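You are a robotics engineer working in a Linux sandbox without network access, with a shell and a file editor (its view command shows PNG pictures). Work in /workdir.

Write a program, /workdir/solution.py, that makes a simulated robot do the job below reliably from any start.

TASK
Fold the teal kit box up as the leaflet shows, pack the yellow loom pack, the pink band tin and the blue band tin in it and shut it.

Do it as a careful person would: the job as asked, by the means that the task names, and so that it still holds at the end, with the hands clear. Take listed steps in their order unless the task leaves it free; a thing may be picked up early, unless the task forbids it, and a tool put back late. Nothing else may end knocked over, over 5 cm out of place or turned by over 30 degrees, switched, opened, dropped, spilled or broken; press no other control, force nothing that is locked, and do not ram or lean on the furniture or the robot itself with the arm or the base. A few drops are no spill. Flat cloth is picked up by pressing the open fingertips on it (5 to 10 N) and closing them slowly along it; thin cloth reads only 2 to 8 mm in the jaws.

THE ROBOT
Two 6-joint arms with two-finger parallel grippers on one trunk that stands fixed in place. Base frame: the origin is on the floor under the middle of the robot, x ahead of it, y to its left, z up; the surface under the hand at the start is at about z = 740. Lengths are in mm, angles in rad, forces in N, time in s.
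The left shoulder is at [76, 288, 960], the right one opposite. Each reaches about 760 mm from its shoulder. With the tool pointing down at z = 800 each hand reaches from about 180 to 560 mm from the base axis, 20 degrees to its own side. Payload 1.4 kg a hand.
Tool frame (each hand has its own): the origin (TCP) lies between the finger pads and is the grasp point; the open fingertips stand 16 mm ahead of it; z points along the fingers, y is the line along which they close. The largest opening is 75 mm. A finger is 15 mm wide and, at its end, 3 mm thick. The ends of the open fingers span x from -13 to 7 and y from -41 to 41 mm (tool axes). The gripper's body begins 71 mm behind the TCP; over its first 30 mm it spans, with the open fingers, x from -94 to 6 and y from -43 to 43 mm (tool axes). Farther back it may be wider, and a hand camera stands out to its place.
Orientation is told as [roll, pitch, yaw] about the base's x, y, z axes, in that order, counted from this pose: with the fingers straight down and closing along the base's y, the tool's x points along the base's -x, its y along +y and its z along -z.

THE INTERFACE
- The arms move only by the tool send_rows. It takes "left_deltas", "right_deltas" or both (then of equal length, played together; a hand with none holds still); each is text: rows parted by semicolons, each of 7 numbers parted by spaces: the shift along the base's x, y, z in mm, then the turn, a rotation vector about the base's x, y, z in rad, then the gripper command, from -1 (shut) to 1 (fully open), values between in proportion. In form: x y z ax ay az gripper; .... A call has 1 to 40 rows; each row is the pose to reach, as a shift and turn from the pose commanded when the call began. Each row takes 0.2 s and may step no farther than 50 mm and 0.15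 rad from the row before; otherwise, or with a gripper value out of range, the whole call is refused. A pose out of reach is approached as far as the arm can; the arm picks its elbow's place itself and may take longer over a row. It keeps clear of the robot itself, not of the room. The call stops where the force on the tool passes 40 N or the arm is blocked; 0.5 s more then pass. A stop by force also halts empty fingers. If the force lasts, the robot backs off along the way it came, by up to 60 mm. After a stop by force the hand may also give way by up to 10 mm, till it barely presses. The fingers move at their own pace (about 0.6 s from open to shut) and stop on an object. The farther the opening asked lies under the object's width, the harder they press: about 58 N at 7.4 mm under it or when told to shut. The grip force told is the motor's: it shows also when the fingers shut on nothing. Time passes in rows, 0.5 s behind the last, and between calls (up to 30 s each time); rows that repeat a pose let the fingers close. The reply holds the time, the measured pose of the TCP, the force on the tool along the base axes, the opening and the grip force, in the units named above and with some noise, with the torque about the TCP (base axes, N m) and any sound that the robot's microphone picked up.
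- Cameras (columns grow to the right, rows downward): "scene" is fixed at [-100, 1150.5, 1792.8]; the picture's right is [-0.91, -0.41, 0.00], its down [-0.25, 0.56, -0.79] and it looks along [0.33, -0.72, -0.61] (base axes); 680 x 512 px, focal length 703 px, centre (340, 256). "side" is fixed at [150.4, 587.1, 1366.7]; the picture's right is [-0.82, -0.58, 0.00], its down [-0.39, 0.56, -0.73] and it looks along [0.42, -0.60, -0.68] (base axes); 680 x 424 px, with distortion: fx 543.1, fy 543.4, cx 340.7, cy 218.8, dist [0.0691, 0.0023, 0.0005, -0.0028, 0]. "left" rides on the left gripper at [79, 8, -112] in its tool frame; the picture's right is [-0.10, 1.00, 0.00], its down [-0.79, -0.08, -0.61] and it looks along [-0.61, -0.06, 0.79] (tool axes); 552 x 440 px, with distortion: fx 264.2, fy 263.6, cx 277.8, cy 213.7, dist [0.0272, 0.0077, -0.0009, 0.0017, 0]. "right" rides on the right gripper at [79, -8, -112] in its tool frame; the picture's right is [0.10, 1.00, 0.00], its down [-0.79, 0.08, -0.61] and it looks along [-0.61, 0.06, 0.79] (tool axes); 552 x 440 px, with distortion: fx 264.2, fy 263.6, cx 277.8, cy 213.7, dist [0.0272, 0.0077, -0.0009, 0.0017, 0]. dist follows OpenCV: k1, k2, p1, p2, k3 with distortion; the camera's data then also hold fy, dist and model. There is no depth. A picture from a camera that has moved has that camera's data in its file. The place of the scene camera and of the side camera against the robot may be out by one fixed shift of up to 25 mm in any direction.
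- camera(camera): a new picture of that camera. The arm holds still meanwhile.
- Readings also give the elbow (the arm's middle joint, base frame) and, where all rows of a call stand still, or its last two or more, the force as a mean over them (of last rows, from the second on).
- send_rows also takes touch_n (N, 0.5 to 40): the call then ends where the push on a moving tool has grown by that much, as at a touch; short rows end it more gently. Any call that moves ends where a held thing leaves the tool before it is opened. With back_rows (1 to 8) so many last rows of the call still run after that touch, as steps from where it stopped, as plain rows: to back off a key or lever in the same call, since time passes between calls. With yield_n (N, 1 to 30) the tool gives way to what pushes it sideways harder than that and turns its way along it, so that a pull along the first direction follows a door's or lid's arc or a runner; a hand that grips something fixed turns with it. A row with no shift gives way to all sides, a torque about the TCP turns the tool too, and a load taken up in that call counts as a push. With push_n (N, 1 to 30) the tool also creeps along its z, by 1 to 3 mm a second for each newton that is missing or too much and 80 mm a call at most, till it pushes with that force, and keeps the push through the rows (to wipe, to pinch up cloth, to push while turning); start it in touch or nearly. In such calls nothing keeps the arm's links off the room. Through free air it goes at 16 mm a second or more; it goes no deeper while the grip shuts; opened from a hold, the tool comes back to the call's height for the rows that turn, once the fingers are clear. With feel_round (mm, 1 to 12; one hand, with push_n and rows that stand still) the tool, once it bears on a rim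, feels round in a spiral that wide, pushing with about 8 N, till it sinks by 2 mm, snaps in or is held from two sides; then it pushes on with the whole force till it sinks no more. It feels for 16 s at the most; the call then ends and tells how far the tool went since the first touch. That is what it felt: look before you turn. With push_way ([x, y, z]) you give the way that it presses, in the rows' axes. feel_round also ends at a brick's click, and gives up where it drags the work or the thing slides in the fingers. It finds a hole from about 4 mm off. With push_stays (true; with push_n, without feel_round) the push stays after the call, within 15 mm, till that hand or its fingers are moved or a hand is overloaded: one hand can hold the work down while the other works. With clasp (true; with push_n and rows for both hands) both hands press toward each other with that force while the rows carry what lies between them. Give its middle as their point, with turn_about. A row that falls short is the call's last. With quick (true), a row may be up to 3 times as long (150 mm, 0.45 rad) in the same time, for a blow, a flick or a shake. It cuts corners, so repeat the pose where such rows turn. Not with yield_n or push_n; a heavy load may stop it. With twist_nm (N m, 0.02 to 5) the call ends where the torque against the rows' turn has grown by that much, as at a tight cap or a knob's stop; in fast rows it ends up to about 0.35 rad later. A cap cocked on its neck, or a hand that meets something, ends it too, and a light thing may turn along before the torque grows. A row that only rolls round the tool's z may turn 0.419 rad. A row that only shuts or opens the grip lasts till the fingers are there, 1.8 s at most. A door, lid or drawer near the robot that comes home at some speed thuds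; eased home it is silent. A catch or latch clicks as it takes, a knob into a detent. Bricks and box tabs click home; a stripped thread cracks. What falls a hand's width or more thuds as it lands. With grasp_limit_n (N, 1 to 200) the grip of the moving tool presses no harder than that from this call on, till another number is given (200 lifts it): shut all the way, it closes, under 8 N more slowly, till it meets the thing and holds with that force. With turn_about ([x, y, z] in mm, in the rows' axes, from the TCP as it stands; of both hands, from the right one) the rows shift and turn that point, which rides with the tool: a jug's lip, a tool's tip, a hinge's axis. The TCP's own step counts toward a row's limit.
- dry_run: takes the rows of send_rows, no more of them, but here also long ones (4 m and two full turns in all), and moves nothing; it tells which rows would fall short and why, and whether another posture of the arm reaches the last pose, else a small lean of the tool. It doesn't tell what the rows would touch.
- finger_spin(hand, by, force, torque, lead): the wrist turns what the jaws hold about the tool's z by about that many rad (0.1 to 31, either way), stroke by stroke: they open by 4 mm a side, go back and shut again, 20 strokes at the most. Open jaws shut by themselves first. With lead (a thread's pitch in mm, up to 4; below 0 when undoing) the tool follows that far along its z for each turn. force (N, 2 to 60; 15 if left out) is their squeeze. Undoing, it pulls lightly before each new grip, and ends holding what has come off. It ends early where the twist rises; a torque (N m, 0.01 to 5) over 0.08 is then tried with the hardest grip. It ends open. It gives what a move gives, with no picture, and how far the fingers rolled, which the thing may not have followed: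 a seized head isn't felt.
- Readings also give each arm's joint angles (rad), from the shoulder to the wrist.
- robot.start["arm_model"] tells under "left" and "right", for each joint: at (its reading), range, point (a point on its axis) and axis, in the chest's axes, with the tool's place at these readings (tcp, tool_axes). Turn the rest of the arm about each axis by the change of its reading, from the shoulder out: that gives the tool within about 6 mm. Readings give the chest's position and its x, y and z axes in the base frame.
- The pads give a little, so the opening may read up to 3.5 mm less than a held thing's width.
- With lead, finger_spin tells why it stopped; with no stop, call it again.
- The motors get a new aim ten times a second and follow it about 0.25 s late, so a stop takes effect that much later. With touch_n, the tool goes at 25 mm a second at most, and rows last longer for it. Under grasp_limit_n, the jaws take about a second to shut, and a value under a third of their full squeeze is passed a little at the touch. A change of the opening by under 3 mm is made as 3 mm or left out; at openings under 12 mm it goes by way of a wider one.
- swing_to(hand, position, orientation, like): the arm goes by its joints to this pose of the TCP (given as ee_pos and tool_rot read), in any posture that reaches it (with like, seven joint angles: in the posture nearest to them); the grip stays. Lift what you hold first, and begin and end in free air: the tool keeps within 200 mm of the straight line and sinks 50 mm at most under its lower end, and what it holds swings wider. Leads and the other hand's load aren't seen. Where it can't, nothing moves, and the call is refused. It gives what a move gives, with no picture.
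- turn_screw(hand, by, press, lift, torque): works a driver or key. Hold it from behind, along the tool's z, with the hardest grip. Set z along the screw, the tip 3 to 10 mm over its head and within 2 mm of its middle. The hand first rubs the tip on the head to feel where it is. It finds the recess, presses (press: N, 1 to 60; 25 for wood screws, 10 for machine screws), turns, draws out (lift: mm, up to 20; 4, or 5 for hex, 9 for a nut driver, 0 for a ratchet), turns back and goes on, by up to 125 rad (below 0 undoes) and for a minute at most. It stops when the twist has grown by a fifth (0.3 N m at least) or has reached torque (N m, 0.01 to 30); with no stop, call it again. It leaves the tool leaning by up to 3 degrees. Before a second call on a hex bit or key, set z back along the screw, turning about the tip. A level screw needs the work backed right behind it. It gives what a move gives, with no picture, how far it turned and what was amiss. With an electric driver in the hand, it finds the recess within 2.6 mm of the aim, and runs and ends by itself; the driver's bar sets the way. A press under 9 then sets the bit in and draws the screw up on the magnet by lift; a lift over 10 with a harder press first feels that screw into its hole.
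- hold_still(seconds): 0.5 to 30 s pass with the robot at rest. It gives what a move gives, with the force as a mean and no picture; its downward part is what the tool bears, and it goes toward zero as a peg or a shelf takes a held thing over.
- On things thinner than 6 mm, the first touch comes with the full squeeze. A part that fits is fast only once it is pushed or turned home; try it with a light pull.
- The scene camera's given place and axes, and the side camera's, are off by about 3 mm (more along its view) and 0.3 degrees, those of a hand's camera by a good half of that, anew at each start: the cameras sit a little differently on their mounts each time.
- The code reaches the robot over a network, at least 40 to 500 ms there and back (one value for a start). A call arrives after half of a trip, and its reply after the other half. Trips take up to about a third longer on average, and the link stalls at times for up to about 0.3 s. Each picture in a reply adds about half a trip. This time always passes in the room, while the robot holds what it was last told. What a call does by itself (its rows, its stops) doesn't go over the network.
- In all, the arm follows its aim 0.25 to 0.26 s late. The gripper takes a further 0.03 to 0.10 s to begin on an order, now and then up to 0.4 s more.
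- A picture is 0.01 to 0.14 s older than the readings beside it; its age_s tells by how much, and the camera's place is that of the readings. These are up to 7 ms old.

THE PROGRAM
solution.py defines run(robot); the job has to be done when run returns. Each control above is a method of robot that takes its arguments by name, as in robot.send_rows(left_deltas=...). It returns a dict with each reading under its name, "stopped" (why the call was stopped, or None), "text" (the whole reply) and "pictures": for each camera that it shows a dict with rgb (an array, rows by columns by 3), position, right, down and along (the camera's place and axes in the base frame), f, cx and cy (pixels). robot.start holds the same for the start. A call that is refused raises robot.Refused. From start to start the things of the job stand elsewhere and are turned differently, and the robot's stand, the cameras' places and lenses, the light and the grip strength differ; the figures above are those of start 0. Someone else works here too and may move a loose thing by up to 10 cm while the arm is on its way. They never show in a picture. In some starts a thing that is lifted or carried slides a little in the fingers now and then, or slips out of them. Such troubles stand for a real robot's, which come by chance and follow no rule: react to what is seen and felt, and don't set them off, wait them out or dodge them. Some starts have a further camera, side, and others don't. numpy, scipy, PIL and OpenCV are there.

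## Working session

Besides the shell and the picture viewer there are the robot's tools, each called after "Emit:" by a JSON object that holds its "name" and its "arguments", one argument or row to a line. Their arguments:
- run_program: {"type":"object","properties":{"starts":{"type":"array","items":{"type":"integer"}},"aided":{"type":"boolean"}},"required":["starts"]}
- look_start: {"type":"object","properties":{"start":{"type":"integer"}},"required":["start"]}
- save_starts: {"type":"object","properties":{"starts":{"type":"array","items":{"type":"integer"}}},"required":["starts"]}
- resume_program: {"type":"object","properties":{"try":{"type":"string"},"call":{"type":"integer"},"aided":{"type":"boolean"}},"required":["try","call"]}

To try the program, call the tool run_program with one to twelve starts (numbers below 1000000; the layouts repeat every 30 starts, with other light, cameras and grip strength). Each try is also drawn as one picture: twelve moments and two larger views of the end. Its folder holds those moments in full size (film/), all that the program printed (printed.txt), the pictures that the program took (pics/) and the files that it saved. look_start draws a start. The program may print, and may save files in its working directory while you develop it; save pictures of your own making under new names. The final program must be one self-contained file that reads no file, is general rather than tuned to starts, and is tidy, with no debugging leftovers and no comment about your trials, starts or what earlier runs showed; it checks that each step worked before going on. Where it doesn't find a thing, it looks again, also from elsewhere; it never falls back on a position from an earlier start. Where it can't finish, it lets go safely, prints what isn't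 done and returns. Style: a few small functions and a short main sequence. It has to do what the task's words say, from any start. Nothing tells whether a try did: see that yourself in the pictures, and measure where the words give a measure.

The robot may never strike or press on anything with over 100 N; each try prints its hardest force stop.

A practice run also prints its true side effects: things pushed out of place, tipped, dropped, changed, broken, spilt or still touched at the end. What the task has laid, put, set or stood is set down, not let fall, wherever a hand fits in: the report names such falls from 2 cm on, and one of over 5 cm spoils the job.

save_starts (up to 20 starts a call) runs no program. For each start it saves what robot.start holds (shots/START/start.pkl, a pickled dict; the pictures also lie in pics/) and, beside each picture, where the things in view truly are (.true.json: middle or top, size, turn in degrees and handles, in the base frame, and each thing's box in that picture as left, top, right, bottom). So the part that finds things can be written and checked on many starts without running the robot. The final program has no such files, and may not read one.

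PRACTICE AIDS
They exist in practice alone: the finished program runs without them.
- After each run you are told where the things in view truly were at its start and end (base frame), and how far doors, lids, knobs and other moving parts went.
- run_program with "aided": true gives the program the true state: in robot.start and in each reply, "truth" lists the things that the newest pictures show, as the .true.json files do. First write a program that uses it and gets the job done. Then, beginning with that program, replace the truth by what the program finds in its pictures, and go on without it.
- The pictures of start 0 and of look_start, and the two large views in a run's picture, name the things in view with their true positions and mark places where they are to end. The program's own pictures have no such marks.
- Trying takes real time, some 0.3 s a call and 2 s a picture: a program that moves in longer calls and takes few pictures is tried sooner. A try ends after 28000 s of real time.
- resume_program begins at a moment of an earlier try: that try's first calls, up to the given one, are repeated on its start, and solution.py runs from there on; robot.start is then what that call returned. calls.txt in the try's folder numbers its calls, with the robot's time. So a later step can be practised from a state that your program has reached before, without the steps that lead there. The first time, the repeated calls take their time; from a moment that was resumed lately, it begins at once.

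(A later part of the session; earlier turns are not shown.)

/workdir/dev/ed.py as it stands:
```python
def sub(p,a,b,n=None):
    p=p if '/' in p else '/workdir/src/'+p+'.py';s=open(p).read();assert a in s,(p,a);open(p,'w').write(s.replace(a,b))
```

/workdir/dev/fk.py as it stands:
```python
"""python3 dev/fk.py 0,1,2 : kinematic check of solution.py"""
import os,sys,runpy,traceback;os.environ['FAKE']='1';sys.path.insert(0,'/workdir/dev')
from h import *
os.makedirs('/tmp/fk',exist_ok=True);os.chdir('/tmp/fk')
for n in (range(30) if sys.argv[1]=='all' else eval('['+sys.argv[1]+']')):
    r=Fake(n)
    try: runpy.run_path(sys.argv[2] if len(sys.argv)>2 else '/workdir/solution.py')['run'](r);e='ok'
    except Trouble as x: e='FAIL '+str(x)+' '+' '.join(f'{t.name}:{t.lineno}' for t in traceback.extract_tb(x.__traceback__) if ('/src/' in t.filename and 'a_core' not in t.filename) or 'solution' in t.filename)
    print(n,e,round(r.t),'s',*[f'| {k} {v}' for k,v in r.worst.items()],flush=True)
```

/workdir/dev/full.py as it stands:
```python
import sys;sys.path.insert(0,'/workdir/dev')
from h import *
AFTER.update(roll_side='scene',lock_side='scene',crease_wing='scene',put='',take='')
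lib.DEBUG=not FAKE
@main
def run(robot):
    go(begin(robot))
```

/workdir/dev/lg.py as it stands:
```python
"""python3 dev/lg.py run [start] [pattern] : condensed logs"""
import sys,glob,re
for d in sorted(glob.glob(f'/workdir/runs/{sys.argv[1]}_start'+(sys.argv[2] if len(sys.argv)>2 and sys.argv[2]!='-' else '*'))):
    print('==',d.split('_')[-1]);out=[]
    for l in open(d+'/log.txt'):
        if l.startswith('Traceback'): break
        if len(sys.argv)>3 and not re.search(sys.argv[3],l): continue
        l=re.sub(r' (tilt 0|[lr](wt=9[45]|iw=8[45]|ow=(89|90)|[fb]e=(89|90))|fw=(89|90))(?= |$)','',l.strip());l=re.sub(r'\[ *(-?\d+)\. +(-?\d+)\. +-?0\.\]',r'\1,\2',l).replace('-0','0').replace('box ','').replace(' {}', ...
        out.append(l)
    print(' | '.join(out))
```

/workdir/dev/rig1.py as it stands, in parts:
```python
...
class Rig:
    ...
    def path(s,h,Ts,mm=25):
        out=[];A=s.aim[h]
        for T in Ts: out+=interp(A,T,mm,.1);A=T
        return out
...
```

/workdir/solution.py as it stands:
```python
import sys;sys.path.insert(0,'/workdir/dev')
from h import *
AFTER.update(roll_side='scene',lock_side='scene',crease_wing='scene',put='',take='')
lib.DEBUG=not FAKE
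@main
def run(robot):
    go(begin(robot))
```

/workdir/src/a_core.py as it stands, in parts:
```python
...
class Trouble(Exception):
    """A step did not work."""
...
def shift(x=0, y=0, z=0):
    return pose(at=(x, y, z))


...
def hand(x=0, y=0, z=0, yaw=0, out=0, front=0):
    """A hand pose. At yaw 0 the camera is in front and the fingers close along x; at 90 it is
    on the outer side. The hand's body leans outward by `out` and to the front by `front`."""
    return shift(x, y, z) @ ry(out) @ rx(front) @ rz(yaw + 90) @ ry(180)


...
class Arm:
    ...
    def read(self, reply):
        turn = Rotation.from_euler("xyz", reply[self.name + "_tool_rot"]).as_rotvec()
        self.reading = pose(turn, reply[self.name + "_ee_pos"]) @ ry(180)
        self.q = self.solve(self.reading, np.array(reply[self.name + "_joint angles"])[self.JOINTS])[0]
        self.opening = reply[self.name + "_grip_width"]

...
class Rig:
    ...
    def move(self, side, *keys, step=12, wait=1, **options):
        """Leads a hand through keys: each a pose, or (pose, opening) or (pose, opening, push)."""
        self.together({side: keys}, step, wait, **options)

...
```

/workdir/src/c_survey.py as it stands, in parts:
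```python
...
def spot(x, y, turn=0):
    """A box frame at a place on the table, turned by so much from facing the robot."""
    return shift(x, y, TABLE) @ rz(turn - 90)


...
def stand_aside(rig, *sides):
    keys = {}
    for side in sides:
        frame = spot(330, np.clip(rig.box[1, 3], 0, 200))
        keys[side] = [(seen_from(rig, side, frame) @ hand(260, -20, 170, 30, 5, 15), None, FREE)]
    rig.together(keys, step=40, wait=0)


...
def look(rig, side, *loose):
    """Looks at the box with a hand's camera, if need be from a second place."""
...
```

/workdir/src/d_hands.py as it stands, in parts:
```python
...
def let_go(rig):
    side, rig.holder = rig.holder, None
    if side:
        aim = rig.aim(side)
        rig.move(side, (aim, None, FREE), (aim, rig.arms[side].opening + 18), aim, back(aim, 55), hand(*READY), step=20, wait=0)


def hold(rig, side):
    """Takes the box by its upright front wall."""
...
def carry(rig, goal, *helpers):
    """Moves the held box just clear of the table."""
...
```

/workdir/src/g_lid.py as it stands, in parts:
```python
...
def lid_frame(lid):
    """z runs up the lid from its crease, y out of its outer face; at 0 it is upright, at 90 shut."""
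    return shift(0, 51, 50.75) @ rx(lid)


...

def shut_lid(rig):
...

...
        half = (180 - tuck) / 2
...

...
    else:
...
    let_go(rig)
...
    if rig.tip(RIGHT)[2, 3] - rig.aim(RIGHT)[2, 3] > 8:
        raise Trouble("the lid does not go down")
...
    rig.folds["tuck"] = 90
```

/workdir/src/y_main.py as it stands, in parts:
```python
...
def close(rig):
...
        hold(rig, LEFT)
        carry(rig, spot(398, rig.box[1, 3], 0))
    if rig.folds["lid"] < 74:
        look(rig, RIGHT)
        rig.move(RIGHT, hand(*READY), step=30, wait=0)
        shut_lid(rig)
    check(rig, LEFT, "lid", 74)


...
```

Emit:
{"name": "resume_program", "arguments": {
  "try": "113_start32",
  "call": 512,
  "aided": true
}}

```text
start 32: the program ran to its end; ended at 841 s after 154 calls; force stops 0; side effects: none; picture: runs/117_start32/film.png
truly, at the start (base frame, mm): teal kit box middle [277.0, 108.0, 741.0], turned -106.0 degrees; yellow loom pack middle [504.0, -254.0, 758.0], turned -99.0 degrees; teal kit box inside top [281.0, 107.0, 742.0], turned -106.0 degrees; pink band tin middle [356.0, -231.0, 757.0], turned -99.0 degrees; blue band tin middle [430.0, -243.0, 757.0], turned -99.0 degrees; teal kit box right outer wall middle [246.0, 2.0, 741.0], turned to -0.0 degrees (shut 90.0, open 0.0); party goods board middle [430.0, -243.0, 744.0], turned -99.0 degrees; teal kit box right back ear middle [319.0, -13.0, 741.0], turned to 0.0 degrees (shut 90.0, open 0.0); teal kit box right wall top middle [239.0, -24.0, 741.0], turned to -0.0 degrees (shut 90.0, open 0.0); teal kit box back wall middle [350.0, 87.0, 741.0], turned to -0.0 degrees (shut 90.0, open 0.0); teal kit box right front ear middle [176.0, 28.0, 741.0], turned to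 -0.0 degrees (shut 90.0, open 0.0); teal kit box right inner wall middle [231.0, -50.0, 741.0], turned to -0.0 degrees (shut 90.0, open 0.0); teal kit box front wall middle [204.0, 130.0, 741.0], turned to 0.0 degrees (shut 90.0, open 0.0); teal kit box right lid wing middle [397.0, -26.0, 741.0], turned to 0.0 degrees (shut 90.0, open 0.0); teal kit box lid middle [422.0, 66.0, 741.0], turned to -0.0 degrees (shut 90.0, open 0.0); teal kit box left outer wall middle [308.0, 215.0, 741.0], turned to -0.0 degrees (shut 90.0, open 0.0)
truly, at the end (base frame, mm): teal kit box middle [477.0, -9.0, 741.0], turned -105.0 degrees; yellow loom pack middle [467.0, -5.0, 752.0], turned -14.0 degrees; teal kit box inside top [481.0, -10.0, 742.0], turned -105.0 degrees; pink band tin middle [479.0, 37.0, 751.0], turned 9.0 degrees; blue band tin middle [460.0, -51.0, 751.0], turned 8.0 degrees; party goods board middle [430.0, -243.0, 744.0], turned -99.0 degrees; teal kit box right lid wing middle [456.0, -82.0, 807.0], turned to 95.5 degrees (shut 90.0, open 0.0); teal kit box right wall top middle [456.0, -90.0, 791.0], turned to 94.2 degrees (shut 90.0, open 0.0); teal kit box right front ear middle [428.0, -83.0, 764.0], turned to 89.4 degrees (shut 90.0, open 0.0); teal kit box right outer wall middle [455.0, -92.0, 766.0], turned to 89.5 degrees (shut 90.0, open 0.0); teal kit box right inner wall middle [456.0, -87.0, 766.0], turned to 85.0 degrees (shut 90.0, open 0.0); teal kit box right back ear middle [483.0, -97.0, 764.0], turned to 89.5 degrees (shut 90.0, open 0.0); teal kit box tuck flap middle [430.0, 3.0, 840.0], turned to 65.2 degrees (shut 90.0, open 0.0); teal kit box left front ear middle [471.0, 79.0, 764.0], turned to 89.4 degrees (shut 90.0, open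 0.0); teal kit box left lid wing middle [495.0, 66.0, 807.0], turned to 91.6 degrees (shut 90.0, open 0.0); teal kit box lid middle [487.0, -12.0, 821.0], turned to 52.0 degrees (shut 90.0, open 0.0)
truly, parts that move: teal kit box right outer wall turns from 90 (shut) to 0 (open) degrees: -0 at the start, -0 to 90.5 on the way, 89.5 at the end; teal kit box right back ear turns from 90 (shut) to 0 (open) degrees: 0 at the start, -49.8 to 172 on the way, 89.5 at the end; teal kit box right wall top turns from 90 (shut) to 0 (open) degrees: -0 at the start, -0.4 to 99.9 on the way, 94.2 at the end; teal kit box back wall turns from 90 (shut) to 0 (open) degrees: -0 at the start, -0 to 159.1 on the way, 91 at the end; teal kit box right front ear turns from 90 (shut) to 0 (open) degrees: -0 at the start, -0 to 172 on the way, 89.4 at the end; teal kit box right inner wall turns from 90 (shut) to 0 (open) degrees: -0 at the start, -0 to 102.2 on the way, 85 at the end; teal kit box front wall turns from 90 (shut) to 0 (open) degrees: 0 at the start, 0 to 91.6 on the way, 90.6 at the end; teal kit box right lid wing turns from 90 (shut) to 0 (open) degrees: 0 at the start, -0.6 to 172 on the way, 95.5 at the end
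NOT DONE shut the lid
Trying to shut the lid: the lid stands at 50 degrees
at close:88 check:9
Trying to shut the lid: the front wall is not between the fingers
at close:83 hold:110 clamp:90
Trying to shut the lid: the front wall is not between the fingers
at close:83 hold:110 clamp:90
Trying to shut the lid: the front wall is not between the fingers
at close:83 hold:110 clamp:90
```

```bash
cd /workdir && python3 dev/lg.py 117 | tr '|' '\n'
```

```text
== start32
[512] #13 
 [514] hold:106 r aim [190. -25. 110.] at [188.5 -29.1 107.3] F [ 1.2 0.2  1.2] w 75.0 
 {} [518] -1,0 -1 llw=92 lwt=96 rlw=96 
 [520] hold:109 l aim [ 47. -51.  38.] at [ 46.4 -51.3  39. ] F [ 0.  0.   0.1] w 30.9 
 {} [530] 0,-1 0 bw=90 llw=92 lwt=96 rlw=96 
 [534] shut_lid:71 r aim [ 32.  152.6 130.4] at [ 31.5 151.2 129.8] F [0.1 0.   0.1] w 32.1 
 [535] 0,-1 0 bw=90 l=-42 llw=92 lwt=96 rlw=96 tf=70 
 [537] shut_lid:72 r aim [ 32.   23.8 148.8] at [ 29.8  36.9 162. ] F [0.6 0.8 -1.8] w 32.0 
 [538] 0,-1 0 bw=91 l=11 llw=92 lwt=96 rlw=96 tf=71 
 [540] shut_lid:73 r aim [ 32.    1.2 110.9] at [ 31.6  -6.1 126.1] F [-4.6  4.7 -9.4] w 23.7 
 [541] 0,-1 0 l=48 llw=92 lwt=96 rlw=96 tf=108 
 [545] shut_lid:75 r aim [ 32.  -21.1  84.5] at [ 36.8 -26.5  75.7] F [ 0.9 0.6  0.5] w 23.5 
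 [546] 3,16 1 bw=91 l=72 llw=92 rlw=96 tf=84 
 [548] shut_lid:76 r aim [ 32.  -29.5  64. ] at [ 38.  -33.1  56.9] F [0.1 0.1 -1. ] w 26.7 
 [549] 3,16 2 bw=91 l=82 llw=92 rlw=96 tf=75 
 [551] shut_lid:77 r aim [ 32.  -48.4  46.1] at [ 38.  -50.2  48.4] F [ -2.7   1.  -13.5] w 54.0 
 [552] 3,16 1 bw=92 fw=92 l=87 rlw=96 tf=44 
 [554] shut_lid:80 r aim [ 32.  -38.1 122.5] at [ 32.5 -38.  121.4] F [ 0.1 0.3  0.5] w 54.0 
 [555] 0,17 1 fw=91 l=52 llw=92 lwt=96 rlw=96 tf=55 
 {l: 50} [560] 0,1 0 bw=91 fw=91 l=52 llw=92 lwt=96 rlw=96 tf=55 
 Trying to shut the lid: the lid stands at 50 degrees 
 at close:88 check:9 
 {l: 43} [571] 0,1 0 bw=91 fw=91 l=52 llw=92 lwt=96 rlw=96 tf=55 
 [581] hold:106 r aim [190. -25. 110.] at [190.  -24.3 111.2] F [0.1 0.  0.8] w 54.0 
 {} [584] 0,1 0 l=52 llw=92 lwt=96 rlw=96 tf=55 
 [586] hold:109 l aim [ 47. -51.  38.] at [ 47.7 -52.5  38.8] F [0.7  0.2 -1.1] w 30.6 
 Trying to shut the lid: the front wall is not between the fingers 
 at close:83 hold:110 clamp:90 
 {l: 50} [603] 0,1 0 fw=91 l=52 llw=92 lwt=96 rlw=96 tf=61 
 [613] hold:106 r aim [190. -25. 110.] at [189.2 -24.3 110. ] F [ 0.3 0.3  0.2] w 71.9 
 {} [616] 0,0 0 l=52 llw=92 lwt=96 rlw=96 tf=61 
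 [618] hold:109 l aim [ 47. -51.  38.] at [ 48.5 -51.5  38.5] F [0.8  0.2 -1.1] w 30.9 
 Trying to shut the lid: the front wall is not between the fingers 
 at close:83 hold:110 clamp:90 
 {l: 50} [635] 2,4 0 fw=91 l=52 llw=92 lwt=96 rlw=96 tf=63 
 [645] hold:106 r aim [190. -25. 110.] at [188.2 -24.2 110. ] F [ 0.5 0.2  0.6] w 74.9 
 {} [648] 1,4 0 l=52 llw=92 lwt=96 rlw=96 tf=63 
 [650] hold:109 l aim [ 47. -51.  38.] at [ 47.7 -51.5  39.1] F [0.5  0.3 0.5] w 30.9 
 Trying to shut the lid: the front wall is not between the fingers 
 at close:83 hold:110 clamp:90 
 Not done: shut the lid
```

```bash
cd /workdir && cat > /tmp/e1.py <<'EOF'
import sys;sys.path.insert(0,'/workdir/dev')
from ed import sub
s=open('/workdir/src/g_lid.py').read()
a=s.index('def shut_lid(')
s=s[:a]+'''def shut_lid(rig):
    """One finger pushes the lid forward, the other bends the tuck flap in till that is behind the front wall."""
    def behind(lid, width, lean, force=2):
        tip = lid_frame(lid) @ shift(32, 1, 99.6) @ rx(max(lean - lid, 0)) @ shift(0, 0, -26)
        return (shift(*tip[:3, 3]) @ rx(lean) @ hand(0, -width / 2, 0, 90, 29), width,
                (0, -force * cos(lid), -force * sin(lid)))

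    def squeezing(lid, tuck):
        half = (180 - tuck) / 2
        return behind(lid, 52 * sin(half) + 2 * cos(half), max(lid - half, 0))

    if rig.folds["lid"] < 20:
        start = behind(-60, 70, 20, 0)
        rig.move(RIGHT, (shift(140, -70, 20) @ start[0], 70, FREE), shift(130, 0, 10) @ start[0], start, step=25, wait=0)
        rig.move(RIGHT, *[behind(lid, 70, 20, 1.5) for lid in range(-45, 31, 15)], behind(40, 70, 14), behind(48, 70, 0))
    else:
        start = behind(48, 70, 0, 0)
        rig.move(RIGHT, (shift(60, 0, 45) @ start[0], 70, FREE), shift(z=35) @ start[0], start, step=20, wait=0)
    rig.move(RIGHT, *[squeezing(48, tuck) for tuck in (60, 80, 100, 115, 130)], step=6, wait=2)
    let_go(rig)
    rig.move(RIGHT, squeezing(58, 130), squeezing(66, 125), squeezing(73, 120), step=8, wait=2)
    rig.move(RIGHT, behind(75, 48, 15), behind(78, 54, 12), behind(84, 54, 12), behind(90, 54, 12, 4), behind(90, 54, 12, 10), step=6)
    if rig.tip(RIGHT)[2, 3] - rig.aim(RIGHT)[2, 3] > 8:
        raise Trouble("the lid does not go down")
    rig.move(RIGHT, *[behind(lid, 54, 12, 0) for lid in (90, 80, 60)], shift(z=40) @ behind(60, 54, 12)[0], wait=0)
    rig.folds["tuck"] = 90
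'''
open('/workdir/src/g_lid.py','w').write(s)
sub('y_main','''    if rig.folds["lid"] < 74:
        hold(rig, LEFT)
        carry(rig, spot(398, rig.box[1, 3], 0))
        look(rig, RIGHT)''','''    if rig.folds["lid"] < 20:
        hold(rig, LEFT)
        carry(rig, spot(398, rig.box[1, 3], 0))
    if rig.folds["lid"] < 74:
        stand_aside(rig, *(() if rig.holder else (LEFT,)))
        look(rig, RIGHT)''')
sub('y_main','''        stand_aside(rig, *(() if rig.holder else (LEFT,)))
''','')
EOF
python3 /tmp/e1.py && cp dev/full.py solution.py && python3 dev/fk.py 0,5,20,21,9,13
```

```text
0 ok 652 s | roll_side:69l wrist37 | roll_side:70l wrist37 | lock_side:78l wrist60 | lock_side:79l wrist55 | lift_off:30l wrist55
5 ok 629 s | roll_side:69l wrist37 | roll_side:70l wrist37 | lock_side:78l wrist60 | lock_side:79l wrist55 | lift_off:30l wrist55
20 ok 638 s | roll_side:69l wrist37 | roll_side:70l wrist37 | lock_side:78l wrist60 | lock_side:79l wrist55 | lift_off:30l wrist55
21 ok 634 s | raise_front_wall:121l beam31 | roll_side:69l wrist44 | roll_side:70l wrist44 | lock_side:78l wrist65 | lock_side:79l wrist60 | lift_off:30l wrist60
9 ok 634 s | roll_side:69l wrist37 | roll_side:70l wrist37 | lock_side:78l wrist60 | lock_side:79l wrist55 | lift_off:30l wrist55
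13 ok 632 s | roll_side:69l wrist37 | roll_side:70l wrist37 | lock_side:78l wrist60 | lock_side:79l wrist55 | lift_off:30l wrist55
```

```bash
cd /workdir; ls; wc -l src/*.py; cat solution.py; cat dev/h.py; cat dev/lib.py
```

```text
bak
dev
pics
runs
shots
solution.py
src
start0
  348 src/a_core.py
  188 src/b_see.py
   98 src/c_survey.py
  141 src/d_hands.py
  125 src/e_walls.py
   93 src/f_sides.py
   80 src/g_lid.py
  144 src/h_goods.py
  146 src/y_main.py
 1363 total
import sys;sys.path.insert(0,'/workdir/dev')
from h import *
AFTER.update(roll_side='scene',lock_side='scene',crease_wing='scene',put='',take='')
lib.DEBUG=not FAKE
@main
def run(robot):
    go(begin(robot))
"""development harness: logging, saved states, kinematic fake"""
import pickle,glob,os,sys,atexit,traceback
import lib
from lib import *
import boxm,body,util,kin
SH={'front':'fw','back':'bw','lid':'l','tuck':'tf'}
for s,c in((-1,'l'),(1,'r')): SH.update({(n,s):c+k for n,k in(('front ear','fe'),('back ear','be'),('wing','lw'),('outer','ow'),('top','wt'),('inner','iw'))})
LONG={v:k for k,v in SH.items()}
class Proxy:
    def __init__(s,robot): s.r=robot;s.start=robot.start;s.Refused=robot.Refused;s.n=0;s.truth={};s.A={};s.note(robot.start)
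    def note(s,r):
        s.A={}
        for t in r.get('truth') or []:
            s.truth[t['name']]=t
            if 'now' in t: s.A[''.join(w[0] for w in t['name'][13:].split())]=t['now']
    def __getattr__(s,k):
        def f(**a):
            r=getattr(s.r,k)(**a)
            if k=='dry_run':
                s.n+=1
                if 'fall short' in r['text']: print('   ! dry',r['text'][:250])
                return r
            s.n+=1;s.last=r
            if k=='camera': s.note(r)
            else:
                odd=[l for l in r['text'].split('\n') if l.strip() and not l.startswith(('left_','right_','chest','clock','left joints','right joints','stops so far'))]
                if odd: print('   !',s.n,' / '.join(odd)[:220])
            return r
        return f
def save(g):
    if not FAKE: pickle.dump(({k:v for k,v in vars(g).items() if k!='robot'},g.robot.n,g.robot.truth),open(f'st{g.robot.n}.pkl','wb'))
FAKE=bool(os.environ.get('FAKE'))
WATCH={}
class Dev(Rig):
    def together(g,*a,**k):
        save(g);Rig.together(g,*a,**k);save(g)
        f=sys._getframe(1)
        while 'a_core' in f.f_code.co_filename: f=f.f_back
        if not FAKE and f.f_code.co_name in WATCH:
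            for s in a[0]: say(g,s,f'{f.f_code.co_name}:{f.f_lineno}')
            if WATCH[f.f_code.co_name]: see(g,*[list(a[0])[0] if c=='own' else c for c in WATCH[f.f_code.co_name].split()])
    def view(g,c):
        save(g);v=Rig.view(g,c);save(g)
        if not FAKE and c in NAME: pickle.dump((v.pose,g.box,g.folds,g.robot.last.get('truth'),g.robot.last['pictures'],getattr(g,'world',None)),open(f'v{g.robot.n}.pkl','wb'))
        return v
def load(state):
    return pickle.load(open(glob.glob(f'/workdir/runs/{state[0]:03d}*'+(f'start{state[2]}' if len(state)>2 else ''))[0]+f'/st{state[1]}.pkl','rb'))
def begin(robot,state=None):
    p=Proxy(robot)
    if state: g=Dev.__new__(Dev);d,p.n,p.truth=load(state);vars(g).update(d);g.robot=p;[vars(a).setdefault('adrift',False) for a in g.arms.values()]
    else: g=Dev(p)
    if FAKE: robot.attach(g,state)
    return g
def felt(g,s):
    a=g.arms[s];e=(a.solve(a.command,a.q)[0]-a.q)*a.STIFFNESS-a.drift*a.FRICTION;SG=np.array([.4,.6,.7,.06,.06,.05])
    return g.box[:3,:3].T@np.linalg.lstsq(a.levers(a.q)/SG[:,None],e/SG,rcond=None)[0]*(s,1,1)
def say(g,s,msg=''):
    if not FAKE: print(f'[{g.robot.n}]',msg,NAME[s][0],'aim',g.aim(s)[:3,3],'at',g.tip(s)[:3,3],'F',felt(g,s),'w',g.arms[s].opening)
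def true_box(g):
    B=util.boxT(g.robot.truth['teal kit box']);B[2,3]-=1;return B
def anchor(g): g.world=g.box@inv(true_box(g))
def report(g,only=None):
    if FAKE: return
    if 'teal kit box' not in g.robot.truth: return print()
    T=inv(g.box)@getattr(g,'world',np.eye(4))@true_box(g)
    print(f'[{g.robot.n}] box',T[:3,3].round(),round(heading(T)),'tilt',g.robot.truth['teal kit box']['tilt'],' '.join(f'{k}={v:.0f}' for k,v in sorted(g.robot.A.items()) if abs(v)>2.5 and (only is None or k in only.split())))
def see(g,*cs,only=None):
    A={}
    if FAKE: return
    for c in cs or ('side',): g.view(c);A.update(g.robot.A)
    g.robot.A=A;report(g,only)
class Fake:
    class Refused(Exception): pass
    def __init__(s,n):
        n%=30;s.start=util.start(n);s.n=n;s.t=0;s.start['truth']=list(util.truth(n).values());s.g=None
        s.mount={k:inv(kin.read(s.start,k))@View(s.start['pictures'][k]).pose for k in NAME.values()}
        s.K={k:kin.Kin(s.start['arm_model'][k]) for k in NAME.values()};s.worst={}
    def attach(s,g,state):
        _truth['g']=g;s.g=g;s.T={a.name:a.command for a in g.arms.values()};s.q={a.name:a.q for a in g.arms.values()};s.w={a.name:a.width for a in g.arms.values()}
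        lib.Arm.lag=lambda *a:0;lib.Arm.learn=lambda a,*b:a.sightings.append(0) or 0
        for a in g.arms.values(): s.T[a.name]=a.command=a.planned=a.chain(a.goal)[0];s.q[a.name]=a.goal
    def out(s):
        o=dict(stopped=None,text='clock '+os.environ.get('CLICK','click'))
        for h in NAME.values():
            j=np.zeros(7);j[kin.JI]=s.q[h]
            o.update({h+'_ee_pos':s.T[h][:3,3],h+'_tool_rot':Rotation.from_matrix(s.T[h][:3,:3]@kin.R0).as_euler('xyz'),h+'_joint angles':j,h+'_grip_width':max(s.w[h],5.7 if any(f.name in('roll_side','crease_wing') for f in traceback.extract_stack()) else 1.2)})
        return o
    def send_rows(s,**k):
        g=s.g;R={h:np.array([r.split() for r in k[h+'_deltas'].split(';')],float) for h in NAME.values() if h+'_deltas' in k};C=dict(s.T);m=[999]*5;hit={}
        for i in range(len(next(iter(R.values())))):
            s.t+=.2
            for h in R:
                r=R[h][i];T=pose(r[3:6])@C[h];T[:3,3]=C[h][:3,3]+r[:3];a=g.arms[LEFT if h=='left' else RIGHT]
                assert steps(T,s.T[h],50,.15)==1 and abs(r[6])<=1
                s.T[h]=T;s.q[h]=a.solve(T,s.q[h])[0];s.w[h]=(r[6]+1)*37.5;m[3]=min(m[3],np.degrees(s.K[h].margin(s.q[h]).min()))
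                if os.environ.get('HIT'):
                    for kk,d in boxm.near(inv(g.box)@a.tcp(s.q[h]),s.w[h],-a.side,{SH[n]:v for n,v in g.folds.items()},('floor',)).items():
                        if kk[1][0]!='f' or os.environ['HIT']=='2': hit[(h[0],)+kk]=min(hit.get((h[0],)+kk,99),d)
            S=[body.spheres(s.K[a.name],s.q[a.name]+a.error[:6],s.w[a.name],-a.side) for a in g.arms.values()]
            m[:3]=np.minimum(m[:3],[body.gap(*S),min(map(body.beam,S)),min((a[22:,2]-a[22:,3]).min() for a in S)-740])
            m[4]=min(m[4],body.gap(S[0][48:],S[1]),body.gap(S[0],S[1][50:]))
        s.t+=.7;f=sys._getframe()
        while f and not(f.f_code.co_filename.endswith('.py') and ('/src/' in f.f_code.co_filename and 'a_core' not in f.f_code.co_filename or 'solution' in f.f_code.co_filename or '/tmp/' in f.f_code.co_filename)): f=f.f_back
        where=f'{f.f_code.co_name}:{f.f_lineno}'
        bad=' '.join(f'{n}{v:.0f}' for n,v,l in zip(('arms','beam','table','joint','wrist'),m,(28,33,8,4,68)) if v<l)+''.join(f" {'/'.join(k)}:{d:.0f}" for k,d in hit.items())
        k_=where+'lr'[list(R)[0]=='right']
        if bad and bad not in s.worst.get(k_,''): s.worst[k_]=(s.worst.get(k_,'')+' '+bad).strip()
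        return s.out()
    def camera(s,camera):
        g=s.g;p=dict(s.start['pictures'][camera]);v=View(p)
        if camera in s.T:
            a=g.arms[LEFT if camera=='left' else RIGHT];T=s.T[camera]@s.mount[camera];p.update(position=T[:3,3],right=T[:3,0],down=T[:3,1],along=T[:3,2]);v.pose=a.camera(s.q[camera],s.mount[camera])
        im=np.full(p['rgb'].shape,200,np.uint8);at=v.project(placed(g.box@panel_frames(g.folds),OWNER,SAMPLES[:,0]))
        for i in range(len(PANELS)): cv2.fillPoly(im,[np.int32(at[OWNER==i]*8)],(30,110,115),shift=3)
        p['rgb']=cv2.GaussianBlur(im,(0,0),.7);return dict(pictures={camera:p},text='')
    def hold_still(s,seconds): return s.out()
    def dry_run(s,**k): return dict(text='')
def loc(g,s,*loose):
    n=look(g,s,*[LONG[k] for k in loose])
    if not FAKE: print('locate',n,{k:round(g.folds[LONG[k]]) for k in loose});report(g)
def ymin(g):
    return np.clip(max(t['centre'][1] for k,t in g.robot.truth.items() if k.endswith(('tin','pack')) and not k.startswith('goal'))+272,80,240)
AFTER={};OPT={}
POST=dict(start_back_wall={'back':37},start_front_wall={'front':19},fold_back_wall={'back':88},fold_tuck={'lid':-44},shut_lid={'lid':90})
def _wrap(n):
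    f=getattr(lib,n)
    def w(g,*a,**k):
        if not FAKE and n in AFTER: print(f'[{g.robot.n}] >',n,*[x for x in a if isinstance(x,(int,str))])
        r=f(g,*a,**k)
        if not FAKE and n=='locate': print('',{SH[x]:round(g.folds.get(x,0)) for x in a[1:]},end=' ');report(g)
        if not FAKE and n=='look' and hasattr(g,'world') and OPT.get('truthfix'):
            T=g.world@true_box(g);T=spot(T[0,3],T[1,3],heading(T)+90)
            if steps(T,g.box,6,.06)>1: print('   TRUTHFIX');g.box=T
        if not FAKE and AFTER.get(n): see(g,*AFTER[n].split())
        if FAKE: g.folds.update(POST.get(n,{}))
        if not FAKE: save(g)
        return r
    setattr(lib,n,w);globals()[n]=w
for _n,_f in list(vars(lib).items()):
    if type(_f).__name__=='function' and _f.__code__.co_varnames[:1]==('rig',) and _n not in ('seen_from','grip_on','packing_spot'): _wrap(_n)
if FAKE:
    _truth={}
    def _find(v,k,support=7): t=_truth[k];return shift(*t['centre'][:2],747)@rz(t['yaw']+90) if support>2 else _truth['g'].box
    lib.find_thing=_find
    lib.Rig.grasp=lambda g,s,f:(g.move(s,(g.aim(s),36)),36)[1]
    _init=Fake.__init__
    def _i(s,n): _init(s,n);_truth.update(util.truth(n))
    Fake.__init__=_i

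def main(f):
    """prints go to log.txt; only lines printed with out() and the result reach the reply"""
    def run(robot):
        if FAKE: return f(robot)
        import time
        sys.stdout=open('log.txt','w',buffering=1)
        try: f(robot);e=OPT.get('end','finished')
        except Exception as x:
            traceback.print_exc(file=sys.stdout)
            e=f'{type(x).__name__} {x} '+' '.join(f'{t.name}:{t.lineno}' for t in traceback.extract_tb(x.__traceback__) if ('/src/' in t.filename and 'a_core' not in t.filename) or 'solution' in t.filename)
        sys.stdout.close();sys.stdout=sys.__stdout__;print(e,*[l.strip()[:150] for l in open('log.txt') if l.startswith(('Trying','   at'))],sep='\n')
    return run

def go(g,first=0,last=99):
    for i,st in enumerate(STEPS):
        if not first<=i<=last: continue
        if not FAKE: print(f'[{g.robot.n}] #{i}')
        if not achieve(g,*st): print('Not done:',st[0]);OPT['end']='NOT DONE '+st[0];break
        if i==0 and not FAKE and 'teal kit box' in g.robot.truth: anchor(g)
    if last==99: finish(g)
import glob as _g
for _f in sorted(_g.glob('/workdir/src/[a-y]_*.py')): exec(compile(open(_f).read(),_f,'exec'))
np.set_printoptions(precision=1,suppress=True,linewidth=200)
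```

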